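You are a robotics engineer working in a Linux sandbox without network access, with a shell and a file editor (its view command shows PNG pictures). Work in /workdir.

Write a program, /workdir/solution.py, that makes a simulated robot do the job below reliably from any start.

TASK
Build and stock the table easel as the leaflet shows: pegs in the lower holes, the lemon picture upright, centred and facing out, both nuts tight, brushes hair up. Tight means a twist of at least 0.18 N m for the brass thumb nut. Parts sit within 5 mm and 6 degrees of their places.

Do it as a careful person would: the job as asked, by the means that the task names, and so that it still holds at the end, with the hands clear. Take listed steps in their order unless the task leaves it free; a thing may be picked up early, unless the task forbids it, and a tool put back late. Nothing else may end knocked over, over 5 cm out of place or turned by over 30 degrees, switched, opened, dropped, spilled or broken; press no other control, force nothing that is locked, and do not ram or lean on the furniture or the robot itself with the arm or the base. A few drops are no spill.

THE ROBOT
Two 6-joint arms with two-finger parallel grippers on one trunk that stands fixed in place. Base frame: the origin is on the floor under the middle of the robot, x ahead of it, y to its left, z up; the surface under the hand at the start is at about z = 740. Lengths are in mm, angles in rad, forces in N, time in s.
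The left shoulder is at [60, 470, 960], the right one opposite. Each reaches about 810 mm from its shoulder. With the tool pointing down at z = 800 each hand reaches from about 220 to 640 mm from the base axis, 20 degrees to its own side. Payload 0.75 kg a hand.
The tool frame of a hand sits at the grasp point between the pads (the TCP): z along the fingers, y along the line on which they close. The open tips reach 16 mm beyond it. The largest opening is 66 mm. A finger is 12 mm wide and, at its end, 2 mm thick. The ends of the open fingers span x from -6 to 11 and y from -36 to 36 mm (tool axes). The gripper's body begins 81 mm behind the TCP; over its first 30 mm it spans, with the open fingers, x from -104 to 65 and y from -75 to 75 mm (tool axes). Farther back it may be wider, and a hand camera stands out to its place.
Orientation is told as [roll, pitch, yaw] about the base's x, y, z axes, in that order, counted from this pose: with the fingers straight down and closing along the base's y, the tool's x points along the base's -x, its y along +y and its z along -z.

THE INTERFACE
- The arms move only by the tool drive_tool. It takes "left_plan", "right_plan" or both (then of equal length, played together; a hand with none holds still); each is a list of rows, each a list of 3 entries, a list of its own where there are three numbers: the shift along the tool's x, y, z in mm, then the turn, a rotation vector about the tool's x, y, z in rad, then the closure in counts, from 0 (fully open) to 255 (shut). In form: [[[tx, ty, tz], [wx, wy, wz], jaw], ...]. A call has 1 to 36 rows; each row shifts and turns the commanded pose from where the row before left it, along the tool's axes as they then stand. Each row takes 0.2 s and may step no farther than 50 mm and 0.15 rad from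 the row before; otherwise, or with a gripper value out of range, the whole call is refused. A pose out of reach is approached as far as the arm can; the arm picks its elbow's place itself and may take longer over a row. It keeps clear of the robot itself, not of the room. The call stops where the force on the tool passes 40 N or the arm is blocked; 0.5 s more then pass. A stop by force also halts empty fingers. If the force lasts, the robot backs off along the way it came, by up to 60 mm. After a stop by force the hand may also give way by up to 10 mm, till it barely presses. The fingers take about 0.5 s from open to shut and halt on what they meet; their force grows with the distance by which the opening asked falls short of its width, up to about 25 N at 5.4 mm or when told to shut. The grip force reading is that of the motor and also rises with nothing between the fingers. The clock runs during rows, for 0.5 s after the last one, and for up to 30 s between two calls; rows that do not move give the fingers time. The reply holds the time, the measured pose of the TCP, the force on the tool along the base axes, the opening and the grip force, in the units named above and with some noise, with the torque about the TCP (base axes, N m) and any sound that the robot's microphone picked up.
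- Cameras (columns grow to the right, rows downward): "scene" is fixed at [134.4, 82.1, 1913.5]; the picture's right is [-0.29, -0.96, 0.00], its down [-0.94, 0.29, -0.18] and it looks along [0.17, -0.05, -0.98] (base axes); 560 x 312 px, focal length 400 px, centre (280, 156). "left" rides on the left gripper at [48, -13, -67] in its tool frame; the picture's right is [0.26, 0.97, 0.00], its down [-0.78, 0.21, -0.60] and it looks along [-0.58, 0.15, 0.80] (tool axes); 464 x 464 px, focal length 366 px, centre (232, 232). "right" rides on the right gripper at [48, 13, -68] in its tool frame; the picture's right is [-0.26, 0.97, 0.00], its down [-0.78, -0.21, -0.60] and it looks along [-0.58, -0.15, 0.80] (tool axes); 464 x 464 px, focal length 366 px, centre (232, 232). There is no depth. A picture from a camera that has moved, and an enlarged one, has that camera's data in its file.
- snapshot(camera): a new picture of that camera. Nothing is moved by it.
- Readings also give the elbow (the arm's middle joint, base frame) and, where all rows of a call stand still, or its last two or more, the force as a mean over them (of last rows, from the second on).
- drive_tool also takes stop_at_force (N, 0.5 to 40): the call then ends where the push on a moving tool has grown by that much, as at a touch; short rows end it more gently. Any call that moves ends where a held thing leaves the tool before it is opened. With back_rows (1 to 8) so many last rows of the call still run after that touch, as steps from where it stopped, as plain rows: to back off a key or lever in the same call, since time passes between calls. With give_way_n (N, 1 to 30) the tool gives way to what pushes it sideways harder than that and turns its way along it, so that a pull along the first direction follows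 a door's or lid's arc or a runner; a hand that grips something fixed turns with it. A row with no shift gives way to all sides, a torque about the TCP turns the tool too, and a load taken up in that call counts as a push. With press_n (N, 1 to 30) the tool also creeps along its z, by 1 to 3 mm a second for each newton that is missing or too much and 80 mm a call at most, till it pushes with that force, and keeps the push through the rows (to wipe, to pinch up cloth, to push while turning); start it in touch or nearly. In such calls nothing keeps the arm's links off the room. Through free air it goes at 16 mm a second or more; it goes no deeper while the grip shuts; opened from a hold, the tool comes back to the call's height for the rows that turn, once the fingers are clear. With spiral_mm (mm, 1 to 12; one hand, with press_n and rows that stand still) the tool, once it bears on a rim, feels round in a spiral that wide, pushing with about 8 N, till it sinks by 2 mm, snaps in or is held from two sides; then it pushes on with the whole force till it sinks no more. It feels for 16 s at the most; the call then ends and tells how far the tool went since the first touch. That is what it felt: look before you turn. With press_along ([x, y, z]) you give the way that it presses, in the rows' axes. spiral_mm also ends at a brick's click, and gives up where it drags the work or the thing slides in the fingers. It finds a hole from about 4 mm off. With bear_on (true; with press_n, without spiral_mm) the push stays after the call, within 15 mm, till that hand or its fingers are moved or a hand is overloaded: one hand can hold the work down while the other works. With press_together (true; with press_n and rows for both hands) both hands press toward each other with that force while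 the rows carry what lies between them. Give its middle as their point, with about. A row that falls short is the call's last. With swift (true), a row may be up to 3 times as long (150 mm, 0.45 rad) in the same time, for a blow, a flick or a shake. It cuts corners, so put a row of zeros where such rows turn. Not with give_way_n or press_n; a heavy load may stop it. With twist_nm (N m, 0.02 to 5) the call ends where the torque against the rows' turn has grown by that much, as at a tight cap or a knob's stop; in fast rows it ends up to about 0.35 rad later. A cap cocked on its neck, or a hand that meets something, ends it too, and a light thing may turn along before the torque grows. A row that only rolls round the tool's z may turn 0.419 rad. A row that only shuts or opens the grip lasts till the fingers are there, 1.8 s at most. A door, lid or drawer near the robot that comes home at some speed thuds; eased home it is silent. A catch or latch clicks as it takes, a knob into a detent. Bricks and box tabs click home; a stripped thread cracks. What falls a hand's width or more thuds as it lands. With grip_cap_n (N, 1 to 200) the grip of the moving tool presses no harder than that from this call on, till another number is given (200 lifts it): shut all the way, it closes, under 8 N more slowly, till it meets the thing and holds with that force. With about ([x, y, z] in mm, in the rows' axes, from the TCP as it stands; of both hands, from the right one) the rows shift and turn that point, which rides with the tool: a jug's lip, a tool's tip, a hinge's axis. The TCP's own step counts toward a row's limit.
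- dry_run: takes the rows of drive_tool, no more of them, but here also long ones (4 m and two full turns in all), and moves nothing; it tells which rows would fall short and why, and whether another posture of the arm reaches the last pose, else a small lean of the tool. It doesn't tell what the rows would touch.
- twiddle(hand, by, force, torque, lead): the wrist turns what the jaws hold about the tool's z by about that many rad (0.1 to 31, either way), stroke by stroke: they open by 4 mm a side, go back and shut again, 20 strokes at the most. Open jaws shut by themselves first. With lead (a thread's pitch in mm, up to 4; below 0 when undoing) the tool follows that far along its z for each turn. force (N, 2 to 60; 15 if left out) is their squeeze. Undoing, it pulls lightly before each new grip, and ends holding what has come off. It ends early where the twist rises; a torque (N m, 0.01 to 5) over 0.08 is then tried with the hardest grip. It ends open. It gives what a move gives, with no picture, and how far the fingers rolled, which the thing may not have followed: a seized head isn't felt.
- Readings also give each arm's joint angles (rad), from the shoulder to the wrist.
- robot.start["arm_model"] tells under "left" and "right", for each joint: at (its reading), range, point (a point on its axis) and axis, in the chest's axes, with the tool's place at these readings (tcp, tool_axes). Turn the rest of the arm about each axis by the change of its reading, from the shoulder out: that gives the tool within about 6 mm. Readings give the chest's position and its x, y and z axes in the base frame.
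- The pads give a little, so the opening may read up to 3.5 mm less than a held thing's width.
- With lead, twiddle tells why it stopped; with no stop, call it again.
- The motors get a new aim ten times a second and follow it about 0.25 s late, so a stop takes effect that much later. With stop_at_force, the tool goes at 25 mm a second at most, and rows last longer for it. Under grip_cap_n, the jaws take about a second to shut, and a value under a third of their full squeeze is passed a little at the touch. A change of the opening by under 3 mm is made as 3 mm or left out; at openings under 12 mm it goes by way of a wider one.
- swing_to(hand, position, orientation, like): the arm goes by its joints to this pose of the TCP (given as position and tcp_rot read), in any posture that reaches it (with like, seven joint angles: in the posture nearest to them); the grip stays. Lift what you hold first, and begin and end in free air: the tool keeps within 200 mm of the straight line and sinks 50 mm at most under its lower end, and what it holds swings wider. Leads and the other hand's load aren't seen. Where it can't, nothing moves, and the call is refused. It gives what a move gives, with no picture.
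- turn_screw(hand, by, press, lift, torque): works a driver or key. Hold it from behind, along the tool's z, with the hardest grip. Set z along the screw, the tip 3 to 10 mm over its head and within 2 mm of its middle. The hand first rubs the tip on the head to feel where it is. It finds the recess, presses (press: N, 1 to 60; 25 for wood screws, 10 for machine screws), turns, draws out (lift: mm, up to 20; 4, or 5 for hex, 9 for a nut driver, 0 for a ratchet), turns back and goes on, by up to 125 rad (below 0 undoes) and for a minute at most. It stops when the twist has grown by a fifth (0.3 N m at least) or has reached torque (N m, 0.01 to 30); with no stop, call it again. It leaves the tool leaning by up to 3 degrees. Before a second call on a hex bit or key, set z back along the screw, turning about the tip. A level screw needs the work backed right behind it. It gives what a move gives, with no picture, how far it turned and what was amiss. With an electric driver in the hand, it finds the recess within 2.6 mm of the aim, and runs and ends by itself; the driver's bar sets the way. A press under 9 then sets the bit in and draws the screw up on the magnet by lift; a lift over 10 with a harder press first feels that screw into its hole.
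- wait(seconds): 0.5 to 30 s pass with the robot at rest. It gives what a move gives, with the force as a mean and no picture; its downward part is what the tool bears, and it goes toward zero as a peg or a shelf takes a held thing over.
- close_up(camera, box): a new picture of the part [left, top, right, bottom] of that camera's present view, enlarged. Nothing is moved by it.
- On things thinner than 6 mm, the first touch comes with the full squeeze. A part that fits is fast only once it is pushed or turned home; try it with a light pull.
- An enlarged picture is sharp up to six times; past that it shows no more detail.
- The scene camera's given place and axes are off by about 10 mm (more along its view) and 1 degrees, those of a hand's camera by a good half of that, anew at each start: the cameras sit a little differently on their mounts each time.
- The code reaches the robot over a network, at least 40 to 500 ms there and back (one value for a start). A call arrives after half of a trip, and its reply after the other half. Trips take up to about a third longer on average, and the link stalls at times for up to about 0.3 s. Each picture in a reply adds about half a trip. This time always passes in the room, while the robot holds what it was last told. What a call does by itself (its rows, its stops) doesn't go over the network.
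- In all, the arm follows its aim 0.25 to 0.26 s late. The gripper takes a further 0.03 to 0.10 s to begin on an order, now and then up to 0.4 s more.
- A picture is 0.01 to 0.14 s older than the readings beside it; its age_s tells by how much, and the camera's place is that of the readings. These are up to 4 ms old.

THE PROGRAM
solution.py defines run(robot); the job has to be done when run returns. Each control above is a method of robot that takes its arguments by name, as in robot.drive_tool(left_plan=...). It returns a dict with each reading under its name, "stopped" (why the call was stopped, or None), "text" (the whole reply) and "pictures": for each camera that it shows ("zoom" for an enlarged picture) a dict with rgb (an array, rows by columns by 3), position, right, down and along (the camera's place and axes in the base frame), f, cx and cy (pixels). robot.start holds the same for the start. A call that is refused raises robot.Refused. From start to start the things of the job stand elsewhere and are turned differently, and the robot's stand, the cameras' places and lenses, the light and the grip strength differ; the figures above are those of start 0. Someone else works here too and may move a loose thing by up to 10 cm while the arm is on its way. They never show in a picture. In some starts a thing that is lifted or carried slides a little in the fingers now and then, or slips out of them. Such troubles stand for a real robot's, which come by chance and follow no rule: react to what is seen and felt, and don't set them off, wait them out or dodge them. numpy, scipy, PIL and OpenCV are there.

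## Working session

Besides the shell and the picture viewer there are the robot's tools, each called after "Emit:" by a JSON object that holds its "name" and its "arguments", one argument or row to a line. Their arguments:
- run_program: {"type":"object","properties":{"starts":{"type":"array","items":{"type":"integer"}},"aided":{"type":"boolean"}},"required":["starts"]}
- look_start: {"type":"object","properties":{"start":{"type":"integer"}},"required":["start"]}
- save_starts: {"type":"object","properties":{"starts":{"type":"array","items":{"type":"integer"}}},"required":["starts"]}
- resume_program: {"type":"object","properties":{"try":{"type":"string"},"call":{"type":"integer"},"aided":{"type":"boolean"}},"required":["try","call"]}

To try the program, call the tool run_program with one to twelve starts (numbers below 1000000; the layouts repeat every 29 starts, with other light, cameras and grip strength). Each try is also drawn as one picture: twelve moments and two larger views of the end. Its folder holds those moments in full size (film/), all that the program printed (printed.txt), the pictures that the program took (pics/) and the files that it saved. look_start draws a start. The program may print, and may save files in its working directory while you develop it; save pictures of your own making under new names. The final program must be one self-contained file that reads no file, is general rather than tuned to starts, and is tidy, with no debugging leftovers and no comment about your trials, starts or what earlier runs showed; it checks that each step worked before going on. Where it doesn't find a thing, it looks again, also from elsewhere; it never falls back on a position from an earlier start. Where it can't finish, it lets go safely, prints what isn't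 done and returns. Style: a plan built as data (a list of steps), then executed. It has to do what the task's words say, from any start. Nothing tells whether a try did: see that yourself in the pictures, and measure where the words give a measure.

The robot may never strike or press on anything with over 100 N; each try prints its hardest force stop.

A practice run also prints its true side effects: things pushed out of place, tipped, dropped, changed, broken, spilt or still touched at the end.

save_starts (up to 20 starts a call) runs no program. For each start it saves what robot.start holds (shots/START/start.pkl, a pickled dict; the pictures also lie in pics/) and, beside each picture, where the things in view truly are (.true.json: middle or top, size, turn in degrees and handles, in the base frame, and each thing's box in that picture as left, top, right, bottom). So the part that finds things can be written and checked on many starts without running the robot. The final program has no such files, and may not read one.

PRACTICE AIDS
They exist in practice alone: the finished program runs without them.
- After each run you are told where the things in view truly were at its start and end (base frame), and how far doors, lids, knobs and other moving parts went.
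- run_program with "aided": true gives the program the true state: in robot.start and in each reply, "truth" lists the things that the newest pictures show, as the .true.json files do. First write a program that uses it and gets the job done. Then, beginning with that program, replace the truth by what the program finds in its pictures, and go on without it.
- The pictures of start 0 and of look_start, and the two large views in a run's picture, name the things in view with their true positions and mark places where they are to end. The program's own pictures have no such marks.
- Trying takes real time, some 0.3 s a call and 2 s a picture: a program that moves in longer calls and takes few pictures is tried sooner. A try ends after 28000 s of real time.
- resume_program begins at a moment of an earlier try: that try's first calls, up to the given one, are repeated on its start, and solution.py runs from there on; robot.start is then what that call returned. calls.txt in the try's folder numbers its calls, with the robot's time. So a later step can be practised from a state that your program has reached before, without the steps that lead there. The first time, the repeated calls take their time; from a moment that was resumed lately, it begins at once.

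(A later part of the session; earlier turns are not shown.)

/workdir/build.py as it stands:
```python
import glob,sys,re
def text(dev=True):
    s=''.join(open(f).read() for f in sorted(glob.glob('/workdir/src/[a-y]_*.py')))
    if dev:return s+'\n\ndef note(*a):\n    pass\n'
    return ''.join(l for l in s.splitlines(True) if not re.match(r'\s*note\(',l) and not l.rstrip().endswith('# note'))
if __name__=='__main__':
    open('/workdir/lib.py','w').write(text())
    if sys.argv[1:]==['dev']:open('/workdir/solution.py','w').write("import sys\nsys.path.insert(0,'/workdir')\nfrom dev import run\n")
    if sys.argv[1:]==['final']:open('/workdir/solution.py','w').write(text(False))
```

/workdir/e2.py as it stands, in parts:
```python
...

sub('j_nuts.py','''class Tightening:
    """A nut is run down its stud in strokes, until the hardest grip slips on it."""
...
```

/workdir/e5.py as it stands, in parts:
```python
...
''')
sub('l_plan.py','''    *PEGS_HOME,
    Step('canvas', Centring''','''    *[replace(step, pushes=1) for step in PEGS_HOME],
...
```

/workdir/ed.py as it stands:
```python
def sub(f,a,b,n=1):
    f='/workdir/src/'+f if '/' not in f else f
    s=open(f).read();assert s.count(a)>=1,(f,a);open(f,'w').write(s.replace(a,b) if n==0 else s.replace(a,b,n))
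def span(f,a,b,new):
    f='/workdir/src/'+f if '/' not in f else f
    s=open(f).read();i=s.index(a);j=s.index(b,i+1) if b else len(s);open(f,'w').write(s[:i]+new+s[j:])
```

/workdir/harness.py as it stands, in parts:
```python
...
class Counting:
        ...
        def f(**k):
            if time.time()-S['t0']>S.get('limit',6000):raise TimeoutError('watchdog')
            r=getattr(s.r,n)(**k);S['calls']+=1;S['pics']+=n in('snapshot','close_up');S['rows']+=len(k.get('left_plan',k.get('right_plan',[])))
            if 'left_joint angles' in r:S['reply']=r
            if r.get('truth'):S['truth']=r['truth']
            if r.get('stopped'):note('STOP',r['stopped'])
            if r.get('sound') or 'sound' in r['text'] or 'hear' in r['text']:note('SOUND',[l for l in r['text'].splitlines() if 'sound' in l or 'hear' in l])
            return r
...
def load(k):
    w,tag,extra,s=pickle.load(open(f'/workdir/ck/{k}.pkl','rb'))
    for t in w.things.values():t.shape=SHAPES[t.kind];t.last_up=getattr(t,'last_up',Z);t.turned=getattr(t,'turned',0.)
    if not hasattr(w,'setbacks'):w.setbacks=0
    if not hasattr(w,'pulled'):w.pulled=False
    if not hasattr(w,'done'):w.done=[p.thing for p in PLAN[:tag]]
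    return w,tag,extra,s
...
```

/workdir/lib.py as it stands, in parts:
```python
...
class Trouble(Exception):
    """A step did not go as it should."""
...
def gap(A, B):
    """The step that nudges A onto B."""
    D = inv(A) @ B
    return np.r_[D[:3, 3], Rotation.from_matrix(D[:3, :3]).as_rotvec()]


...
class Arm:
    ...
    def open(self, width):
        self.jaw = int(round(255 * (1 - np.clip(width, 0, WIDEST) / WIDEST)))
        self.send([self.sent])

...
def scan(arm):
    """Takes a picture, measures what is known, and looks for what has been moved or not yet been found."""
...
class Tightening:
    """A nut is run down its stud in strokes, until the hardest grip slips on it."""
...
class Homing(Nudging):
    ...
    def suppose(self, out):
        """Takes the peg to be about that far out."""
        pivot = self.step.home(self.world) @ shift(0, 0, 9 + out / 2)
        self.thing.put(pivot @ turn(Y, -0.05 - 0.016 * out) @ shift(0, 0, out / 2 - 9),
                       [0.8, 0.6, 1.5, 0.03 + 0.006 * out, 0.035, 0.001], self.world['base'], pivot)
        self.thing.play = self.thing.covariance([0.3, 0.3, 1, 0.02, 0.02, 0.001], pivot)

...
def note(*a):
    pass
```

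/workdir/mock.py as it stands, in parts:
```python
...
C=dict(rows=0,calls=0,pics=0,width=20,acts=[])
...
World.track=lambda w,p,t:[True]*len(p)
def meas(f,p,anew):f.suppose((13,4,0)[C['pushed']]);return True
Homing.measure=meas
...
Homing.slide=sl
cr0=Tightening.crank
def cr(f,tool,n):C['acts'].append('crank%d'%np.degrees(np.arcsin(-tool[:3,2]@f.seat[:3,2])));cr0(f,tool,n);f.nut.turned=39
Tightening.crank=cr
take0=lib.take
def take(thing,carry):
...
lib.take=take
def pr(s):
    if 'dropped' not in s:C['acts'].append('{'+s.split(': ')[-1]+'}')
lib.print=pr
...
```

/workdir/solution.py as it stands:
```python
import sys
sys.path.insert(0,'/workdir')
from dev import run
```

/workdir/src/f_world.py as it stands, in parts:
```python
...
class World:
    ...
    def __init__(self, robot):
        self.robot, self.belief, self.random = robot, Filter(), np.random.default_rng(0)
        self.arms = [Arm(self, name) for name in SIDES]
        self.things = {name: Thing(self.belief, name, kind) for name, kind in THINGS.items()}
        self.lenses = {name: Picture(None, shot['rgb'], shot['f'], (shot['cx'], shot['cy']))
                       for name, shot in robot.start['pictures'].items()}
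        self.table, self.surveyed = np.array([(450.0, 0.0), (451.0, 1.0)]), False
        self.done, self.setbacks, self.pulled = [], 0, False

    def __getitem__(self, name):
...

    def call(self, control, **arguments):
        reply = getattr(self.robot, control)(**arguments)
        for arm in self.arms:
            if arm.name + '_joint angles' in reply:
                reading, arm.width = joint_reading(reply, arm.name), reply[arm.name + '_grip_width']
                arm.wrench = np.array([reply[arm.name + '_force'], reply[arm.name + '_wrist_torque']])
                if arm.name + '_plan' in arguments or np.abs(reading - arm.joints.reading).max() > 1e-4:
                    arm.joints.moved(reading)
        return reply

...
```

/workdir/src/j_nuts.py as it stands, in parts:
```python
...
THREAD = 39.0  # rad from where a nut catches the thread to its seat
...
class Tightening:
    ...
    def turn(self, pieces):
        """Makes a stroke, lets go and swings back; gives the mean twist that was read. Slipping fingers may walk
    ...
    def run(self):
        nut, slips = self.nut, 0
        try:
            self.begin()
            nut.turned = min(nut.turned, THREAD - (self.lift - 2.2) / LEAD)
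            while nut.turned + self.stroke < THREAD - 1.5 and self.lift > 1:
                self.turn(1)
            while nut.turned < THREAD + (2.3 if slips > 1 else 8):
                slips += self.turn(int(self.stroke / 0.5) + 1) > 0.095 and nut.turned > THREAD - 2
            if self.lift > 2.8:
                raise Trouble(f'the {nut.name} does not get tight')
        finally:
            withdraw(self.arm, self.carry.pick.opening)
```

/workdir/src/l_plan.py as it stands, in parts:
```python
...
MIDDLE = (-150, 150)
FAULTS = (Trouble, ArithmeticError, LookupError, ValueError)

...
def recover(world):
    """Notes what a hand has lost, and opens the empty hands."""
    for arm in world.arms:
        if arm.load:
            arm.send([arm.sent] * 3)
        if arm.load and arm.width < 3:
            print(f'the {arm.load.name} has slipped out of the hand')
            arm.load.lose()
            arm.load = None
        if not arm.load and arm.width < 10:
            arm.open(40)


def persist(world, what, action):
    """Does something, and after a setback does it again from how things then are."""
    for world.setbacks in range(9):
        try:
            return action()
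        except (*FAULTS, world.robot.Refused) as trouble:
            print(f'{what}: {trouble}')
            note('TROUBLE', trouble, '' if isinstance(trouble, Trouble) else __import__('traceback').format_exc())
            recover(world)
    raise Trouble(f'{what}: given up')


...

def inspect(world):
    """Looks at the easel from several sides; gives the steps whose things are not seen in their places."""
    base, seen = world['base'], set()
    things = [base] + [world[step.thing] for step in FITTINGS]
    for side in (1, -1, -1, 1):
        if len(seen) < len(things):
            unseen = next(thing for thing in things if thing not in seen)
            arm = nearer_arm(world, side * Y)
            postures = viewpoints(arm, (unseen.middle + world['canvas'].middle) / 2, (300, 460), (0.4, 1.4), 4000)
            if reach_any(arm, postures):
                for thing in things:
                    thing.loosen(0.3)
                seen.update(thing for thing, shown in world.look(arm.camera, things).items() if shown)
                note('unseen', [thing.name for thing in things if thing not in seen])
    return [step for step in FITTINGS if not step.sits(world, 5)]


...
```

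```bash
cd /workdir; grep -l "twiddle" *.py src_bak*/*.py runs/*/calls.txt 2>/dev/null | head; for s in 47 49 80 78; do echo "== $s"; awk '/nut 1 Tightening/{f=1} /STEP nut 2/{exit} f' runs/043_start$s/log.txt | grep "piece\|stroke " | tail -13 | sed 's/\.00//g; s/ p[0-9]* */ /' | cut -c1-100; done
```

```text
== 47
c423 piece 0.80 -0.07 (-1.70 1.50 0.60) (-0.84 0.78 -0.11)
c424 piece 1.20 0.01 (-1.40 0.80 -0.10) (1.65 1.68 -0.97)
c425 piece 1.60 0.08 (-4.50 1.90 -0.40) (-0.10 1.08 -0.91)
c426 piece 2 0.21 (-9.30 3 0.10) (1.19 0.72 -0.72)
c426 stroke 0.42 38.41 2 (1.79 0 0.63) (1.19 0.72 -0.72) 0.06
c432 piece 0.40 0.34 (0.80 -1.90 1.80) (-0.41 -0.18 0.32)
c433 piece 0.80 0.22 (3.70 -2.30 -0.50) (0.21 1.77 -0.68)
c434 piece 1.20 0.21 (1.40 -2.60 0.30) (3.74 6.34 -2.82)
c434 stroke 0.35 40.41 1.20 (-0.65 -0.84 -1.19) (3.74 6.34 -2.82) 0.25
c439 piece 0.40 0.08 (-0.40 0.30 1) (-0.06 0.63 0.02)
c440 piece 0.80 0.32 (2.90 -4.30 1.10) (1.03 3.33 -0.40)
c441 piece 1.20 0.36 (-2.40 -4 -0.70) (3.16 9.90 -3.49)
c441 stroke 0.31 41.61 1.20 (1.10 0.23 0.92) (3.16 9.90 -3.49) 0.25
== 49
c401 stroke 0.22 37.40 1.27 (0.08 0.19 1.12) (3 6.74 -3.17) 0.15
c406 piece 0.42 -0.02 (3.40 -1.50 1.80) (0.82 1.11 -0.62)
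c407 piece 0.85 0.23 (3.40 -3.70 0.10) (1.04 6.09 -2.14)
c407 stroke 0.12 38.67 0.85 (1.57 0.16 1.13) (1.04 6.09 -2.14) 0.10
c412 piece 0.42 0.13 (4.50 -4.40 1.90) (1.12 1.51 -0.90)
c413 piece 0.85 0.21 (4.70 -4.30 0.30) (1.20 6.08 -1.41)
c413 stroke 0.13 39.52 0.85 (-0.79 -0.11 -0.72) (1.20 6.08 -1.41) 0.17
c418 piece 0.42 0.28 (3.30 -3.50 1) (-0.20 1.83 -1.09)
c419 piece 0.85 0.35 (1.50 -3.70 0.20) (2.05 6.85 -1.40)
c419 stroke 0.12 40.38 0.85 (1.18 -1.27 0.53) (2.05 6.85 -1.40) 0.32
c424 piece 0.42 0.21 (3 -2.60 1.60) (0.84 -0.29 -1)
c425 piece 0.85 0.23 (2.40 -3.70 0.90) (1.49 6.20 -0.73)
c425 stroke 0.19 41.23 0.85 (-0.23 1.76 -0.17) (1.49 6.20 -0.73) 0.22
== 80
c464 piece 0.80 -0 (-1.30 0.50 -1.50) (-0.22 -0.52 0.96)
c465 piece 1.20 0.09 (0.20 -1.40 1.10) (0.33 -0.15 0.08)
c466 piece 1.60 0.12 (-2.50 -0.20 0.80) (1.04 2.08 -0.97)
c467 piece 2 0.26 (-1.20 -0.70 0.60) (3.66 2.26 -2.37)
c467 stroke 0.26 37.65 2 (-0.92 0.97 -0.73) (3.66 2.26 -2.37) 0.11
c472 piece 0.40 0.17 (1.60 -1.20 0.10) (1.27 0.13 -0.73)
c473 piece 0.80 0.37 (1.60 -2.70 -0.30) (1.82 2.37 0.50)
c474 piece 1.20 0.19 (2.70 -4.20 0.60) (3.75 7.81 -1.83)
c474 stroke 0.12 39.65 1.20 (0.52 1.43 -0.68) (3.75 7.81 -1.83) 0.24
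c479 piece 0.40 0.20 (0.30 -1.70 0.20) (0.45 -0.27 -0.25)
c480 piece 0.80 0.31 (4.50 -3.60 -0.30) (1.38 1.85 -0.65)
c481 piece 1.20 0.05 (4.10 -5.40 1.40) (2.20 7.92 -1.52)
c481 stroke 0.08 40.85 1.20 (0.21 0.78 0.02) (2.20 7.92 -1.52) 0.19
== 78
c482 stroke 0.26 40.74 0.85 (-0.36 0.39 -0.72) (0.60 5.82 -0.86) 0.08
c488 piece 0.42 -0.03 (2.80 -2.30 -0.40) (-0.13 0.60 -1.49)
c489 piece 0.85 0.11 (3.70 -3.40 0.80) (0.12 2.58 -1.39)
c490 piece 1.27 0.20 (2.60 -3.90 0.10) (3.30 7.47 -3.97)
c490 stroke 0.16 41.59 1.27 (0.62 -0.35 1.04) (3.30 7.47 -3.97) 0.09
c495 piece 0.42 -0.09 (2.20 -1.90 0.70) (0.36 0.05 -1.36)
c496 piece 0.85 0.25 (2 -3.10 1.20) (0.55 3.53 -0.77)
c497 piece 1.27 0.26 (-0.80 -1.70 1) (3.87 6.25 -2.85)
c497 stroke 0.21 42.87 1.27 (0.55 -1.26 1.21) (3.87 6.25 -2.85) 0.14
c502 piece 0.42 -0.07 (-1.50 1.80 -1) (-0.39 -0.02 -0.97)
c503 piece 0.85 0.33 (2.20 -3 0.10) (1.09 1.69 -1.10)
    slips += self.turn(int(self.stroke / 0.5) + 1) > 0.095 and nut.turned > THREAD - 2
    arm.follow(round_stud(arm, seat, grip, angle, goal), ace=40 if pieces == 1 else 25, touching=Tru
```

```bash
cd /workdir; cat > e6.py <<'EOF'
from ed import *
sub('f_world.py','''        self.done, self.setbacks, self.pulled = [], 0, False
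''','''        self.done, self.setbacks, self.pulled, self.time = [], 0, False, 0.0
''')
sub('f_world.py','''        reply = getattr(self.robot, control)(**arguments)
''','''        reply = getattr(self.robot, control)(**arguments)
        self.time = reply.get('time', self.time)
''')
sub('f_world.py','''    def call(self, control, **arguments):
''','''    def say(self, text):
        print(f'{self.time:5.0f} s  {text}')

    def call(self, control, **arguments):
''')
sub('l_plan.py','''FAULTS = (''','''PATIENCE = 4400  # s, after which nothing more is begun
FAULTS = (''')
sub('l_plan.py',"""print(f'the {arm.load.name} has slipped out of the hand')""","""world.say(f'the {arm.load.name} has slipped out of the hand')""")
span('l_plan.py','def persist(','def inspect(','''def persist(world, what, action, attempts=9):
    """Does something, and after a setback does it again from how things then are. False if it never works."""
    for world.setbacks in range(attempts):
        if world.time > PATIENCE:
            raise Trouble(f'{what}: out of time')
        try:
            action()
            world.say(f'{what}: done')
            return True
        except (*FAULTS, world.robot.Refused) as trouble:
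            world.say(f'{what}: {trouble}')
            note('TROUBLE', trouble, '' if isinstance(trouble, Trouble) else __import__('traceback').format_exc())
            recover(world)
    return False


def carry_out(world, step):
    """Does a step. The rest of the job does not rest on a nudge, so one that fails is only reported."""
    what, nudge_only = f'{step.skill.__name__.lower()} the {step.thing}', issubclass(step.skill, Nudging)
    if not persist(world, what, lambda: step.skill(world, step).run(), 5 if nudge_only else 9):
        if not nudge_only:
            raise Trouble(f'{what}: given up')
        print('Not done:', what)
    world.done.append(step.thing)


''')
sub('j_nuts.py','''        nut, slips = self.nut, 0
''','''        nut, twists = self.nut, []
''')
span('j_nuts.py','            while nut.turned < THREAD + (2.3','        finally:','''            while nut.turned < THREAD + (2.3 if sum(twist > 0.095 for twist in twists) > 1 else 8):
                twist = self.turn(int(self.stroke / 0.5) + 1)
                twists += [twist] * (nut.turned > THREAD - 2)
            if self.lift > 2.8:
                raise Trouble(f'the {nut.name} does not get tight')
''')
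EOF
cp -r src src_tmp; python3 e6.py; cp src_tmp/j_nuts.py src/j_nuts.py; rm -r src_tmp; python3 build.py; sed -n '/def run(self):/,$p' src/j_nuts.py; sed -n 60,100p mock.py; cat src/h_grasp.py | sed -n '1,400p' | head -150
```

```text
    def run(self):
        nut, slips = self.nut, 0
        try:
            self.begin()
            nut.turned = min(nut.turned, THREAD - (self.lift - 2.2) / LEAD)
            while nut.turned + self.stroke < THREAD - 1.5 and self.lift > 1:
                self.turn(1)
            while nut.turned < THREAD + (2.3 if slips > 1 else 8):
                slips += self.turn(int(self.stroke / 0.5) + 1) > 0.095 and nut.turned > THREAD - 2
            if self.lift > 2.8:
                raise Trouble(f'the {nut.name} does not get tight')
        finally:
            withdraw(self.arm, self.carry.pick.opening)
def ap(f):
    a=ap0(f);C['pushed']=1;C['acts'].append(f"{a.name[0]}{np.degrees(angle_between(a.T[:3,2],f.line()[2])):.0f}");return a
Nudging.approach=ap
pull0=lib.pull
def pull(b,c):
    C['width']=c.width-1;T=b.T;pull0(b,c);C['acts'].append(f'PULL{c.arm.name[0]}{c.cost:.1f}{gap(T,b.T)}')
lib.pull=pull
lib.scan_from=lambda a,*k:scan(a)
World.picture=lambda *a:None
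CK={17:'263.3_0.14_-0.92',19:'334.0_-0.87_0.92'}
import re
for n in range(20,29):CK[n]=re.search(r'CHECKPOINT 0 t=\S+ (\S+)',open(f'runs/037_start{n}/log.txt').read())[1]
def world_of(n):
    if n not in CK:return t_plan.ideal(n)
    w=load(CK[n])[0]
    class R: Refused=KeyError
    w.robot=R
    return w
def go(n,first=0,last=99,drop=0):
    global RND;RND=np.random.default_rng(n+100*drop);C.update(drop=drop,dropped=set())
    global N;N=n
    S['log']=open(f'v/mock{n}.log','w');w=world_of(n);w.robot.Refused=KeyError;out=[];t0=time.time();C.update(rows=0,calls=0,pics=0);C.pop('f',0)
    lib.note=lambda *a:None if isinstance(a[0],World) else note(*a)
    for a in w.arms:a.anchor()
    for th in w.things.values():
        if not th.found:th.put(free_places(w,th,4,(-400,400))[0],flat_doubt(.5,.01));out.append('?'+th.name)
    def attempt(name,fn):
        C['acts']=[];t1=time.time();r0=C['rows'];ok=True
        try:fn()
        except Trouble as e:C['acts'].append(f'FAIL({e})');ok=False
        out.append(name+' '+''.join(C['acts'])+(' %ds'%(time.time()-t1) if time.time()-t1>15 else ''));return ok
    if not first:attempt('room',lambda:persist(w,'room',lambda:make_room(w)))
    for k,step in enumerate(PLAN[:last]):
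        note('STEP',step.thing)
        if k<first or not attempt(step.thing[:3],lambda:carry_out(w,step)):
            for a in w.arms:a.load=None;a.joints.moved(Arm.PARKED);a.anchor()
            th=w[step.thing];w.relocate(th,step.home(w));th.put(th.T,doubt(1,.01),w['base']);w.done.append(step.thing)
    C.pop('f',0);attempt('end',lambda:(inspect(w),let_go(w)))
    print(n,w['base'].T[:2,3],*out,'cpu',round(time.time()-t0),'rows',C['rows'],C['calls'],C['pics'],sep='|',flush=True);return w
if __name__=='__main__':
    for a in sys.argv[1:]:go(*map(int,a.split(':')))


# ---------------------------------------------------------------- choosing grasps

@dataclass
class Grasps:
    """Tool poses in a thing's frame, with the width that each takes and a cost."""
    T: np.ndarray
    width: np.ndarray
    cost: np.ndarray

    def __add__(self, more):
        return Grasps(*(np.concatenate(pair) for pair in zip(vars(self).values(), vars(more).values())))


def pinches(closing, width, spots, ahead=-Z, angles=range(0, 360, 10)):
    """Grasps that close along an axis at some points, given with costs, and come from a fan of directions."""
    tools, costs = [], []
    for (point, cost), angle, sign in itertools.product(spots, angles, (1, -1)):
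        along = move(turn(closing, np.radians(angle)), ahead)
        axes = np.c_[np.cross(sign * closing, along), sign * closing, along]
        tools.append(pose(axes, point - axes @ PAD))
        costs.append(cost)
    return Grasps(np.array(tools), np.full(len(costs), float(width)), np.array(costs, float))


def lengthwise(x, z, farthest, weight):
    return [((x, y, z), weight * abs(y) / 50) for y in np.linspace(-farthest, farthest, 13)]


def block_grasps(tilt):
    """Grasps across the block on the base, by a hand that is tilted to reach farther."""
    grasps = pinches(X, 37.6 + 20 * tilt, [((0, y, 0), 3 * tilt) for y in (-90, -30, 30, 90)])
    return replace(grasps, T=EASEL @ shift(0, 0, 24 - 12 * tilt) @ turn(Y, -tilt) @ grasps.T)


LAST_RESORT = 40
POST_SPOTS = [((0, 0, z), abs(z - 120) / 40) for z in range(10, 231, 20)]
GRASPS = {
    'base': block_grasps(0) + block_grasps(0.33),
    'upright': pinches(Y, 22, POST_SPOTS) + pinches(X, 14, POST_SPOTS),
    'ledge': pinches(X, 52, lengthwise(-10, 7, 96, 2)),
    'clamp': pinches(X, 49, lengthwise(-8.5, 13, 84, 2)),
    'rail': pinches(X, 24, lengthwise(0, 7, 54, 1.5)) + pinches(Z, 14, lengthwise(0, 7, 54, 1.5), X),
    'canvas': pinches(X, 16, [((0, y, 114), abs(y) / 50) for y in range(-75, 76, 15)]
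                      + [((0, y, z), 2) for y in (-78, 78) for z in (55, 70, 85, 100)]),
    'peg': pinches(Y, 14, [((0, 0, 34), 0)], angles=range(0, 181, 6)),
    'nut': pinches(Y, 25.5, [((0, 0, 13), 0)], angles=range(0, 91, 6))
    + pinches(Y, 25.5, [((0, 0, 8), 1)], angles=range(108, 181, 12))
    + pinches(Y, 25.5, [((0, 0, 19), LAST_RESORT)], angles=range(21, 43, 3)),
    'cup': pinches(Y, 49.5, [((0, 0, 43), 0)], angles=range(0, 91, 10))
    + pinches(Y, 44.5, [((0, 0, 14), 2)], angles=range(90, 181, 15)),
    **{f'{colour} pot': pinches(Y, 31.5, [((0, 0, 32), 0)], angles=range(0, 91, 10))
       + pinches(Y, 30, [((0, 0, 10), 2)], angles=range(90, 181, 15)) for colour in ('yellow', 'green')},
    **{f'{colour} brush': pinches(Y, 11, [((0, 0, 80), 0), ((0, 0, 55), 1.5), ((0, 0, 112), 1.5)], angles=range(20, 141, 10))
       for colour in ('red', 'blue')}}
HOVER, RETREAT = 70.0, 50.0
LEANS = np.array([0, 0.15, 0.25, 0.35, 0.43, 0.5])
LAID_DOWN = ('upright', 'peg', 'red brush', 'blue brush')


def backed(tool, distance):
    return tool @ shift(0, 0, -distance)


def tipped(lean):
    """A canvas that is too far for an upright hand is pulled forward by its top, so that its holder tips."""
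    return turn_about((-30, 0, -HOLDER_FLOOR), Y, -lean)


def forked(lean):
    """How the open hand is set against a grasp to reach over the top of a canvas that it is going to tip."""
    return turn_about((8, 0, 130), Y, -1.6 * lean) @ shift(-20 * (lean > 0), 0, 0)


def hand_at(arm, tool, opening):
    """An arm's links at a tool pose and backed off from there."""
    return [part for back in (0, RETREAT) for part in arm.placed(inverse(arm.side, backed(tool, back)), opening)]


@dataclass
class Target:
    """Where a thing is to go, the straight way by which it comes in, seen from there, what will be beside
    it, and how far it is to be turned clockwise there."""
    T: np.ndarray
    out: np.ndarray
    distance: float
    beside: tuple = ()
    kind: str = 'fitted'
    stroke: float = 0.0


def on_table(T):
    return Target(T, Z, 35.0, kind='table')


def aloft(T, beside=()):
    return Target(T, Z, 0.0, beside, 'aloft')


@dataclass
class Station:
    """Where a tool takes or leaves a thing, how wide it opens there, and how far it tips the thing."""
    cost: float
    tool: np.ndarray = None
    opening: float = 0.0
    lean: float = 0.0


def cheapest(choices):
    return min(choices, key=lambda choice: choice.cost)


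class Reach:
    """How well an arm can hold a thing at a target by each grasp, or as it is held. The costs are lower bounds
    until worked out. After setbacks chance has a say in them, so that other ways are tried."""

    def __init__(self, arm, thing, target, wanted=None, turns=48, leans=(0,), held=False):
        self.arm, self.thing, self.target, self.held = arm, thing, target, held
        self.grasps = Grasps(inv(thing.local)[None], np.array([arm.width]), np.zeros(1)) if held else GRASPS[thing.kind]
        self.floor = thing.shape.bottom(target.T) if target.kind == 'table' else TABLE_Z
        self.which = np.flatnonzero(np.ones(len(self.grasps.T)) if wanted is None else wanted)
        self.tools = target.T @ symmetries(thing.shape, turns).repeat(len(leans), 0) @ self.grasps.T[self.which, None]
        self.leans, self.stations = np.resize(leans, self.tools.shape[1]), {}
        self.strain = np.square(self.leans / 0.35) + self.lift_off_table()
        forks, tips = (target.T @ np.array([way(lean) for lean in self.leans]) @ inv(target.T) for way in (forked, tipped))
        shares = np.linspace(0, 1, 4 + int(target.distance / 50))
        self.postures = inverse(arm.side, np.stack(
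            [backed(forks @ self.tools, share * (RETREAT if target.kind == 'fitted' else HOVER)) for share in (1, 0.6, 0.25, 0)]
            + [tips @ shift(share * target.distance * target.out) @ self.tools for share in shares]
            + [target.T @ turn(Z, -angle) @ inv(target.T) @ self.tools for angle in np.arange(target.stroke, 0, -0.2)[::-1]], 2))
        room = slack(self.postures).min(-1)
        fine = (room > (-0.02 if held else 0.02)) & (np.abs(np.diff(self.postures, axis=-2)).max((-1, -2)) < 0.7)
        self.strain += np.where(fine, sum(3 * np.square(np.maximum(1 - room / ample, 0)) for ample in (0.35, 0.12)), np.inf)
        self.strain += arm.world.random.uniform(0, np.clip(arm.world.setbacks - 1, 0, 4), room.shape)
        self.strain += (0.2 if thing.kind in KEPT_UPRIGHT else 0.03) * np.nan_to_num(self.postures[..., 4, 5]) ** 2
        self.costs, some = np.full(len(self.grasps.T), np.inf), self.strain.min(1) < np.inf
        self.which, self.tools, self.postures, self.strain = (a[some] for a in (self.which, self.tools, self.postures, self.strain))
        self.costs[self.which] = self.strain.min(1)

    def lift_off_table(self):
        """Raises the tools where the fingers would touch the table; gives the cost of that."""
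        lowest = (self.tools[..., 2, :3:2] @ np.vstack([FINGER_TIP, FINGER_ROOT])[:, ::2].T).min(-1) + self.tools[..., 2, 3]
        rise = np.maximum(self.floor + 2 - lowest, 0)
        self.tools[..., 2, 3] += rise * (not self.held)
        level = (np.abs(self.tools[..., 2, 1]) < 0.2) & (self.tools[..., 2, 2] < 0.3)
        return np.where((rise < 6.5) & (level | (self.target.kind != 'table')), np.square(rise / 4), np.inf)

    def station(self, g):
        """The best station for a grasp, with the opening that leaves most room."""
```

```bash
cd /workdir; for f in runs/042_start*/log.txt; do echo -n "$(echo $f | cut -c15-16): "; awk '/Tightening/{if(n)printf " || ";n=1;first=1} $3=="stroke"{if(first){printf "L0 %s:",$4;first=0} if($5>35)printf " %s/%.0f/%.1f/%s",$4,$5,$6,$NF}' $f; echo; done
```

```text
35: L0 6.23: 0.27/36/1.4/0.06 0.17/38/0.9/0.17 -0.63/39/0.9/0.28 -0.78/40/0.9/0.14 -0.87/41/0.9/0.24 || L0 6.25:
39: L0 6.24: 0.38/36/1.7/0.04 0.10/37/1.7/0.01 0.08/39/0.8/0.06 0.12/40/0.8/0.14 0.08/41/0.8/0.11 || L0 6.53:
43: L0 6.33: 0.27/36/1.7/0.06 0.11/37/1.3/0.20 0.08/39/0.8/0.15 0.09/40/0.8/0.13 0.10/40/0.8/0.14 0.09/41/1.3/0.17 || L0 6.09: 0.31/36/2.0/0.02 0.18/38/1.6/0.17 0.21/40/1.6/0.25 0.22/41/1.2/0.23
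44: L0 6.28: -0.18/35/0.8/0.04 -0.16/36/0.8/-0.01 -0.22/37/0.8/0.00 -0.17/38/0.8/0.11 -0.44/38/0.8/0.18 -0.37/39/0.8/0.15 -0.37/40/0.8/0.14 -0.42/41/0.8/0.20 || L0 6.24:
45: L0 6.28: 0.32/36/2.0/0.06 0.19/38/1.2/0.24 0.17/39/1.2/0.23 0.11/40/0.8/0.12 0.10/41/1.2/0.28 || L0 6.40: 0.39/36/2.4/0.14 0.14/38/1.9/0.18 0.15/40/1.4/0.21
47: L0 6.31: 0.46/36/2.0/0.12 0.22/38/1.2/0.18 0.32/39/1.2/0.18 0.26/40/1.2/0.29 || L0 6.24: 0.39/36/2.4/0.16 0.24/38/1.4/0.29 0.15/40/1.4/0.27 0.26/41/1.4/0.03
49: L0 5.94: 0.20/36/1.7/0.03 0.07/37/1.7/0.18 0.14/39/0.8/0.24 0.07/40/0.8/0.29 0.11/41/0.8/0.17 || L0 6.21: 0.33/36/2.0/0.11 0.13/38/1.2/0.19 -0.01/39/1.2/0.15 0.04/40/1.6/0.07
51: L0 6.16: 0.34/36/2.0/0.05 0.21/38/1.2/0.26 0.15/39/1.2/0.28 0.02/40/1.2/0.16 || L0 6.31: 0.41/36/2.0/0.12 0.20/38/1.2/0.03 0.23/39/1.2/0.13 0.19/40/1.2/0.11
53: L0 6.60: 1.22/35/1.1/0.04 1.30/36/1.1/0.03 1.21/37/1.1/-0.01 1.07/38/1.1/-0.01 0.96/40/1.1/0.13 0.97/41/1.1/0.12 || L0 6.23:
54: 
55: L0 6.27: 0.49/36/1.4/-0.02 0.34/38/1.4/0.22 0.40/39/0.9/0.18 0.38/40/0.9/0.25 0.11/41/0.9/0.20 || L0 6.19: 0.37/36/2.0/0.02 0.23/38/1.2/0.05 0.22/39/2.0/0.18 0.19/41/1.2/0.26
57: L0 6.99: 0.87/35/1.1/0.08 0.88/36/1.1/0.02 0.82/37/1.1/0.05 0.82/38/1.1/0.16 0.88/40/1.1/0.15 0.89/41/0.4/0.15 0.95/41/1.1/0.15 || L0 6.29: 0.75/36/2.0/0.10 0.53/38/1.2/0.20 0.51/39/1.2/0.14 0.58/40/1.2/0.19
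```

```bash
cd /workdir; python3 - <<'EOF'
from ed import *
sub('j_nuts.py','            if self.lift > 2.8:','            if self.lift > (2.8 if slips > 1 else 1.3):')
span('/workdir/mock.py','cr0=Tightening.crank','take0=lib.take','World.time=0\n')
sub('/workdir/mock.py',"    if 'dropped' not in s:C","    if 'dropped' not in s and not s.endswith('done'):C")
sub('/workdir/mock.py',"def pr(s):\n","def pr(*s):\n    s=' '.join(s)\n")
sub('/workdir/mock.py',"f.suppose((13,4,0)[C['pushed']])","f.suppose((13*(f.thing.name=='peg 1'),0,0,0,0)[C['pushed']])")
EOF
python3 build.py final; python3 -c "
import build;open('lib.py','w').write(build.text(False)+'\n\ndef note(*a):\n    pass\n')"; grep -n "note" solution.py; python3 -m pyflakes solution.py 2>&1 | head; wc solution.py; awk 'length>130' solution.py | wc -l; export OMP_NUM_THREADS=1; (timeout 170 python3 mock.py 22 > v/m1.txt 2>&1 &  timeout 170 python3 mock.py 28 > v/m2.txt 2>&1; wait); cat v/m1.txt v/m2.txt
```

```text
python3.13: No module named pyflakes
  2769  15832 131657 solution.py
2
22|[512.84 201.97]|room |upr L1|upr L2|peg L0|peg L0|led L11>L6|can R8^L0|can l8|cla L2|rai L5|nut R5>L1|nut L2.0|peg ld0/0.22|peg |nut L0|nut L2.0|peg ld0/0.22|peg lu0/0.39|can l29|gre L1|yel R4|cup R3|red R4|blu R1|end |cpu|47|rows|7516|638|365
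28|[517.21  -3.38]|room R45> 41s|upr L2|upr L1|peg R1|peg R3|led L10^R4|can R6/0.25|can l27|cla L6>L2|rai L7|nut R1|nut R1.4|peg rd0/0.32|peg |nut L0|nut L1.7|peg ru0/0.35|peg ld0/0.29|can l11|gre R25^L5|yel R1|cup R0|red R0|blu R0|end |cpu|80|rows|8170|692|381
```

```bash
cd /workdir; sed -n '/def station(self, g)/,$p' src/h_grasp.py; python3 - <<'EOF'
import ast,re
s=open('/workdir/solution.py').read();t=ast.parse(s)
names=[n.name for n in ast.walk(t) if isinstance(n,(ast.FunctionDef,ast.ClassDef))]+[x.id for n in t.body if isinstance(n,ast.Assign) for y in n.targets for x in ast.walk(y) if isinstance(x,ast.Name)]
print([n for n in names if len(re.findall(r'\b'+n+r'\b',s))<2])
for f in ast.walk(t):
    if isinstance(f,ast.FunctionDef):
        st={x.id for x in ast.walk(f) if isinstance(x,ast.Name) and isinstance(x.ctx,ast.Store)};ld={x.id for x in ast.walk(f) if isinstance(x,ast.Name) and isinstance(x.ctx,ast.Load)}
        u=st-ld-{'_'}
        if u:print(f.name,u)
import builtins
alln={x.id for x in ast.walk(t) if isinstance(x,ast.Name) and isinstance(x.ctx,ast.Store)}|{a.arg for x in ast.walk(t) if isinstance(x,ast.arguments) for a in x.args+x.kwonlyargs+[x.vararg,x.kwarg] if a}|set(names)|set(dir(builtins))
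print({x.id for x in ast.walk(t) if isinstance(x,ast.Name)}-alln)
print(set(re.findall(r'self\.(\w+)',s))-{m for m in re.findall(r'\.(\w+)',s) if len(re.findall(r'\b'+m+r'\b',s))>1})
EOF
grep -n "#" solution.py | grep -v "# ----"
```

```text
    def station(self, g):
        """The best station for a grasp, with the opening that leaves most room."""
        if g not in self.stations:
            tried = self.tried(g, np.searchsorted(self.which, g)) if g in self.which else ()
            self.stations[g] = cheapest([Station(np.inf), *tried])
            self.costs[g] = self.stations[g].cost
        return self.stations[g]

    def tried(self, g, row):
        obstacles = self.arm.world.placed([self.thing]) + [(PLATFORM, np.eye(4)), *self.target.beside]
        width, some, best = self.grasps.width[g], np.flatnonzero(self.strain[row] < np.inf), np.inf

        def room(postures, opening, *more):
            return arm_clearance(self.arm, postures, obstacles + list(more), opening, floor=self.floor - 5) + 2.5 * self.held

        def cost(least):
            return np.where(least > 1, np.square(np.maximum(7 - least, 0)) / 8, np.inf)

        rooms = room(self.postures[row, some, 4], width) if len(some) else np.zeros(0)
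        bounds = self.strain[row, some] + cost(rooms)
        for k in np.argsort(bounds)[:16]:
            if bounds[k] >= best - 0.2:
                break
            postures, lean = self.postures[row, some[k]], self.leans[some[k]]
            laden = room(postures[4:], width).min()
            openings = np.unique(np.minimum(width + np.array([WIDEST] if lean else [7, 12, 18, 28]), WIDEST))
            previous = np.inf
            for opening in openings if laden > 1 else ():
                itself = [] if self.held else [(self.thing.shape, self.target.T)]
                least = min(laden, room(postures[:4], opening, *itself).min())
                total = self.strain[row, some[k]] + cost(least) + (openings[-1] - opening) / 50
                if total >= previous:
                    break
                yield Station(total, self.tools[row, some[k]], opening, lean)
                best, previous = min(best, total), total


@dataclass
class Carry:
    """One arm's way of taking a thing to a target."""
    cost: float
    arm: Arm = None
    width: float = 0.0
    pick: Station = None
    drop: Station = None
    target: Target = None


def link(start, end, liking=0.0):
    """The best carry between two reaches of an arm."""
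    best, own = Carry(np.inf), start.grasps.cost + liking
    for _ in range(1500):
        g = (own + start.costs + end.costs).argmin()
        if own[g] + start.costs[g] + end.costs[g] >= best.cost - 0.2:
            break
        if g not in end.stations:
            end.station(g)
        elif g not in start.stations:
            start.station(g)
        if g in start.stations and g in end.stations:
            best = cheapest([best, Carry(own[g] + start.costs[g] + end.costs[g], start.arm, start.grasps.width[g],
                                         start.station(g), end.station(g), end.target)])
    return best


def free_places(world, thing, count, ys, height=0.0, tumbled=False):
    """Random places within some bounds of y, well clear of everything, on the table or about that high above it."""
    lying = thing.kind in LAID_DOWN and not height
    rest = Template(thing.shape, thing.shape.settled(X) if lying else Z)
    places = []
    for _ in range(count // 2):
        poses = np.array([rest.pose(spot) for spot in world.random.uniform((250, ys[0], -np.pi), (620, ys[1], np.pi), (80, 3))])
        poses[:, 2, 3] += height * world.random.uniform(0.6, 1.4, len(poses))
        if tumbled:
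            poses[:, :3, :3] = Rotation.from_quat(world.random.normal(size=(len(poses), 4))).as_matrix()
        skins = SKINS[thing.kind] @ poses[:, :3, :3].transpose(0, 2, 1) + poses[:, None, :3, 3]
        room = clearance(skins, np.zeros(skins.shape[1]), world.placed([thing]), TABLE_Z if height else 0, 70)
        inside = ((skins[..., :2] > world.table[0] + 25) & (skins[..., :2] < world.table[1] - 25)).all((1, 2))
        spots = move(inv(world['base'].T), poses[:, :3, 3]) - (0, 50, 0)
        places += list(poses[inside & ((spots[:, 0] < 0) | (np.abs(spots[:, 1]) > 260)) & (room > (60 if height else 24))])
        if len(places) >= count:
            break
    return places[:count]


def pickers(world, thing):
    """The reaches for a thing where it is: in a hand, on the table or on the easel."""
    giver = world.holder_of(thing)
    if giver:
        return [Reach(world.other(giver), thing, aloft(thing.T, hand_at(giver, giver.T, giver.width + 20)))]
    place = on_table(thing.T) if thing.parent is None else Target(thing.T, Z, 0.0)
    leans = LEANS if world['holder'].parent is thing else (0,)
    return [Reach(arm, thing, place, turns=72, leans=leans) for arm in world.arms]


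def possible(reaches):
    return any(reach.station(g).cost < np.inf for reach in reaches for g in reach.which[np.argsort(reach.costs[reach.which])])


def relay(starts, ends, height, tumbled):
    """The whole cost and the first carry of the best way found by a place on the table or, at a height, by the
    other hand."""
    thing, world, options, by_air = starts[0].thing, starts[0].arm.world, [], height > 0
    count = 80 if thing.shape.symmetry or tumbled else 30
    for T in free_places(world, thing, count, (-250, 250 if by_air else 600), height, tumbled):
        place = aloft(T) if by_air else on_table(T)
        drops, picks = ([Reach(each.arm, thing, place, each.costs < np.inf, 12) for each in some] for some in (starts, ends))
        options += [(start, drop, pick, end) for start, drop in zip(starts, drops) for pick, end in zip(picks, ends)
                    if not by_air or start.arm is not end.arm]
    total, best, own = np.inf, None, GRASPS[thing.kind].cost
    for _ in range(40):
        bounds = [(own + a.costs + b.costs).min() + (own + c.costs + d.costs).min() for a, b, c, d in options]
        if min(bounds, default=np.inf) >= total - 0.5:
            break
        start, drop, pick, end = options.pop(np.argmin(bounds))
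        towards = world.random.uniform(-1, 1, 2) * (0.02, 1.5 * (not thing.shape.symmetry)) * by_air
        first = link(start, drop, np.c_[start.grasps.T[:, 1, 3], start.grasps.T[:, 2, 2]] @ towards)
        if first.cost < np.inf:
            if by_air:
                pick.target = aloft(drop.target.T, hand_at(first.arm, first.drop.tool, first.width + 20))
            cost = first.cost + link(pick, end).cost
            total, best = (cost, first) if cost < total else (total, best)
    return total, best


def plan_fetch(world, thing, target):
    """The first carry that brings a thing toward a target: straight there, to the table or to the other hand."""
    starts, ends = pickers(world, thing), [Reach(arm, thing, target) for arm in world.arms]
    best = cheapest(link(start, end) for start in starts for end in ends if start.arm is end.arm)
    total, handy = best.cost, thing.shape.radius > 60 and thing.kind != 'upright'
    for height, tumbled, detour in ((0, False, 4), (150, False, 6 if handy else 14), (220, True, 18)):
        if total > detour + 1.5 and (height or thing.kind != 'canvas') and all(map(possible, (starts, ends))):
            cost, first = relay(starts, ends, height, tumbled)
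            total, best = (cost + detour, first) if cost + detour < total else (total, best)
    return replace(best, cost=total)


def plan_moves(world, thing, ys):
    """Carries of a thing to free places on the table, the best first."""
    carries = [link(start, Reach(start.arm, thing, on_table(T), start.costs < np.inf, 12))
               for start, T in itertools.product(pickers(world, thing), free_places(world, thing, 30, ys))]
    return sorted((carry for carry in carries if carry.cost < np.inf), key=lambda carry: carry.cost)


def plan_pulls(world):
    """Carries that draw the bare base a little nearer, once. It turns as it slides, unless it is pulled at its middle."""
    base, carries, spots = world['base'], [], np.rint(GRASPS['base'].T[:, 1] @ np.r_[PAD, 1])
    for y in () if world.pulled else np.unique(spots):
        pivot = -10 - 160 ** 2 / (y + 10)
        goal = base.T @ turn_about((0, pivot, 0), Z, -38 / pivot)
        skin = move(goal, SKINS['base'])
        if clearance(skin[None], np.zeros(len(skin)), world.placed([base]), 0)[0] > 3:
            carries += [link(*(Reach(arm, base, Target(T, Z, 0.0, kind='table'), spots == y) for T in (base.T, goal)))
                        for arm in world.arms]
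    return sorted((carry for carry in carries if carry.cost < np.inf), key=lambda carry: carry.cost)


def station_for(arm, target):
    """The best way to bring what a hand holds to a target."""
    station = Reach(arm, arm.load, target, held=True).station(0)
    if station.cost == np.inf:
        raise Trouble(f'the {arm.load.name} cannot be brought there as it is held')
    return station
['__getitem__', '__add__']
set_down {'seen'}
{'gaussian_filter1d', 'cv2', 'copy', 'trouble', 'dijkstra', 'ConvexHull', 'dataclass', 'replace', 'itertools', 'Rotation', 'np'}
set()
172:# Brightness and two hues of each colour (see tone), counted from the table's, and how much they vary.
276:# The easel's frame leans back. Its origin is midway between the floors of the sockets, its z along the posts.
762:    GRAIN = np.array([0.1] * 3 + [np.radians(0.01)] * 3)  # the robot rounds each row to this
2166:LEAD = 1 / (2 * np.pi)  # mm for each rad
2167:THREAD = 39.0  # rad from where a nut catches the thread to its seat
2556:PATIENCE = 4400  # s, after which nothing more is begun
```

```bash
cd /workdir; grep -n "seen = scan" -A3 -B12 src/i_skills.py; cat build.py
```

```text
58-def close_on(thing, carry):
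59-    """Looks at a thing from nearer and nearer and shuts a hand on it; gives the grasp."""
60-    arm, world, pick, planned = carry.arm, carry.arm.world, carry.pick, thing.T
61-    grasp = inv(planned) @ pick.tool
62-    approach = forked(pick.lean) @ grasp
63-    note('take', thing.name, arm.name, carry.cost, 'lean', pick.lean, 'open', pick.opening, 'pad', move(grasp, PAD), 'along', grasp[:3, 2], carry.target.kind)
64-    arm.grasp = grasp  # note
65-    if not world.holder_of(thing):
66-        park(world.other(arm))
67-    for again in (False, True):
68-        arm.open(pick.opening)
69-        travel_to(arm, backed(thing.T @ approach, HOVER))
70:        seen = scan(arm).get(thing)
71-        note('hover', seen, thing.quality, thing.found and gap(planned, thing.T))
72-        if not (seen or again or look_again(arm, thing)) or np.abs(thing.T @ approach - planned @ approach).max() > 15:
73-            raise Trouble(f'the {thing.name} is not where it was')
--
133-        return
134-    spot = station.tool @ thing.local
135-    spot = raised(spot, TABLE_Z - thing.shape.bottom(spot))
136-    travel_to(arm, raised(station.tool, 30))
137-    scan(arm)
138-    arm.settle(raised(spot, 4) @ inv(thing.local), 6 * Z)
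139-    arm.go(raised(spot, -1.5) @ inv(thing.local), 2, touching=True)
140-    note('down', gap(thing.T, spot))
141-    spot[:2, 3] = thing.T[:2, 3]
142-    thing.put(spot, [2, 2, 0.2, 0.003, 0.003, 0.03])
143-    thing.play = None
144-    withdraw(arm, station.opening)
145:    seen = scan(arm)
146-    note('left', seen.get(thing), thing.quality, thing.found and gap(thing.T, spot))
147-
148-
import glob,sys,re
def text(dev=True):
    s=''.join(open(f).read() for f in sorted(glob.glob('/workdir/src/[a-y]_*.py')))
    if dev:return s+'\n\ndef note(*a):\n    pass\n'
    return ''.join(l for l in s.splitlines(True) if not re.match(r'\s*note\(',l) and not l.rstrip().endswith('# note'))
if __name__=='__main__':
    open('/workdir/lib.py','w').write(text())
    if sys.argv[1:]==['dev']:open('/workdir/solution.py','w').write("import sys\nsys.path.insert(0,'/workdir')\nfrom dev import run\n")
    if sys.argv[1:]==['final']:open('/workdir/solution.py','w').write(text(False))
```

```bash
cd /workdir; python3 - <<'E'
p='src/i_skills.py'
s=open(p).read()
s=s.replace("    seen = scan(arm)\n    note('left', seen.get(thing), thing.quality, thing.found and gap(thing.T, spot))\n","    scan(arm)\n")
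open(p,'w').write(s)
E
python3 build.py final; python3 -c "import solution; print('ok')"; python3 -m pyflakes solution.py 2>&1 | head; grep -n "note\b" solution.py | head; wc -l solution.py; cp solution.py solution_B.py
```

```text
ok
python3.13: No module named pyflakes
2769 solution.py
```

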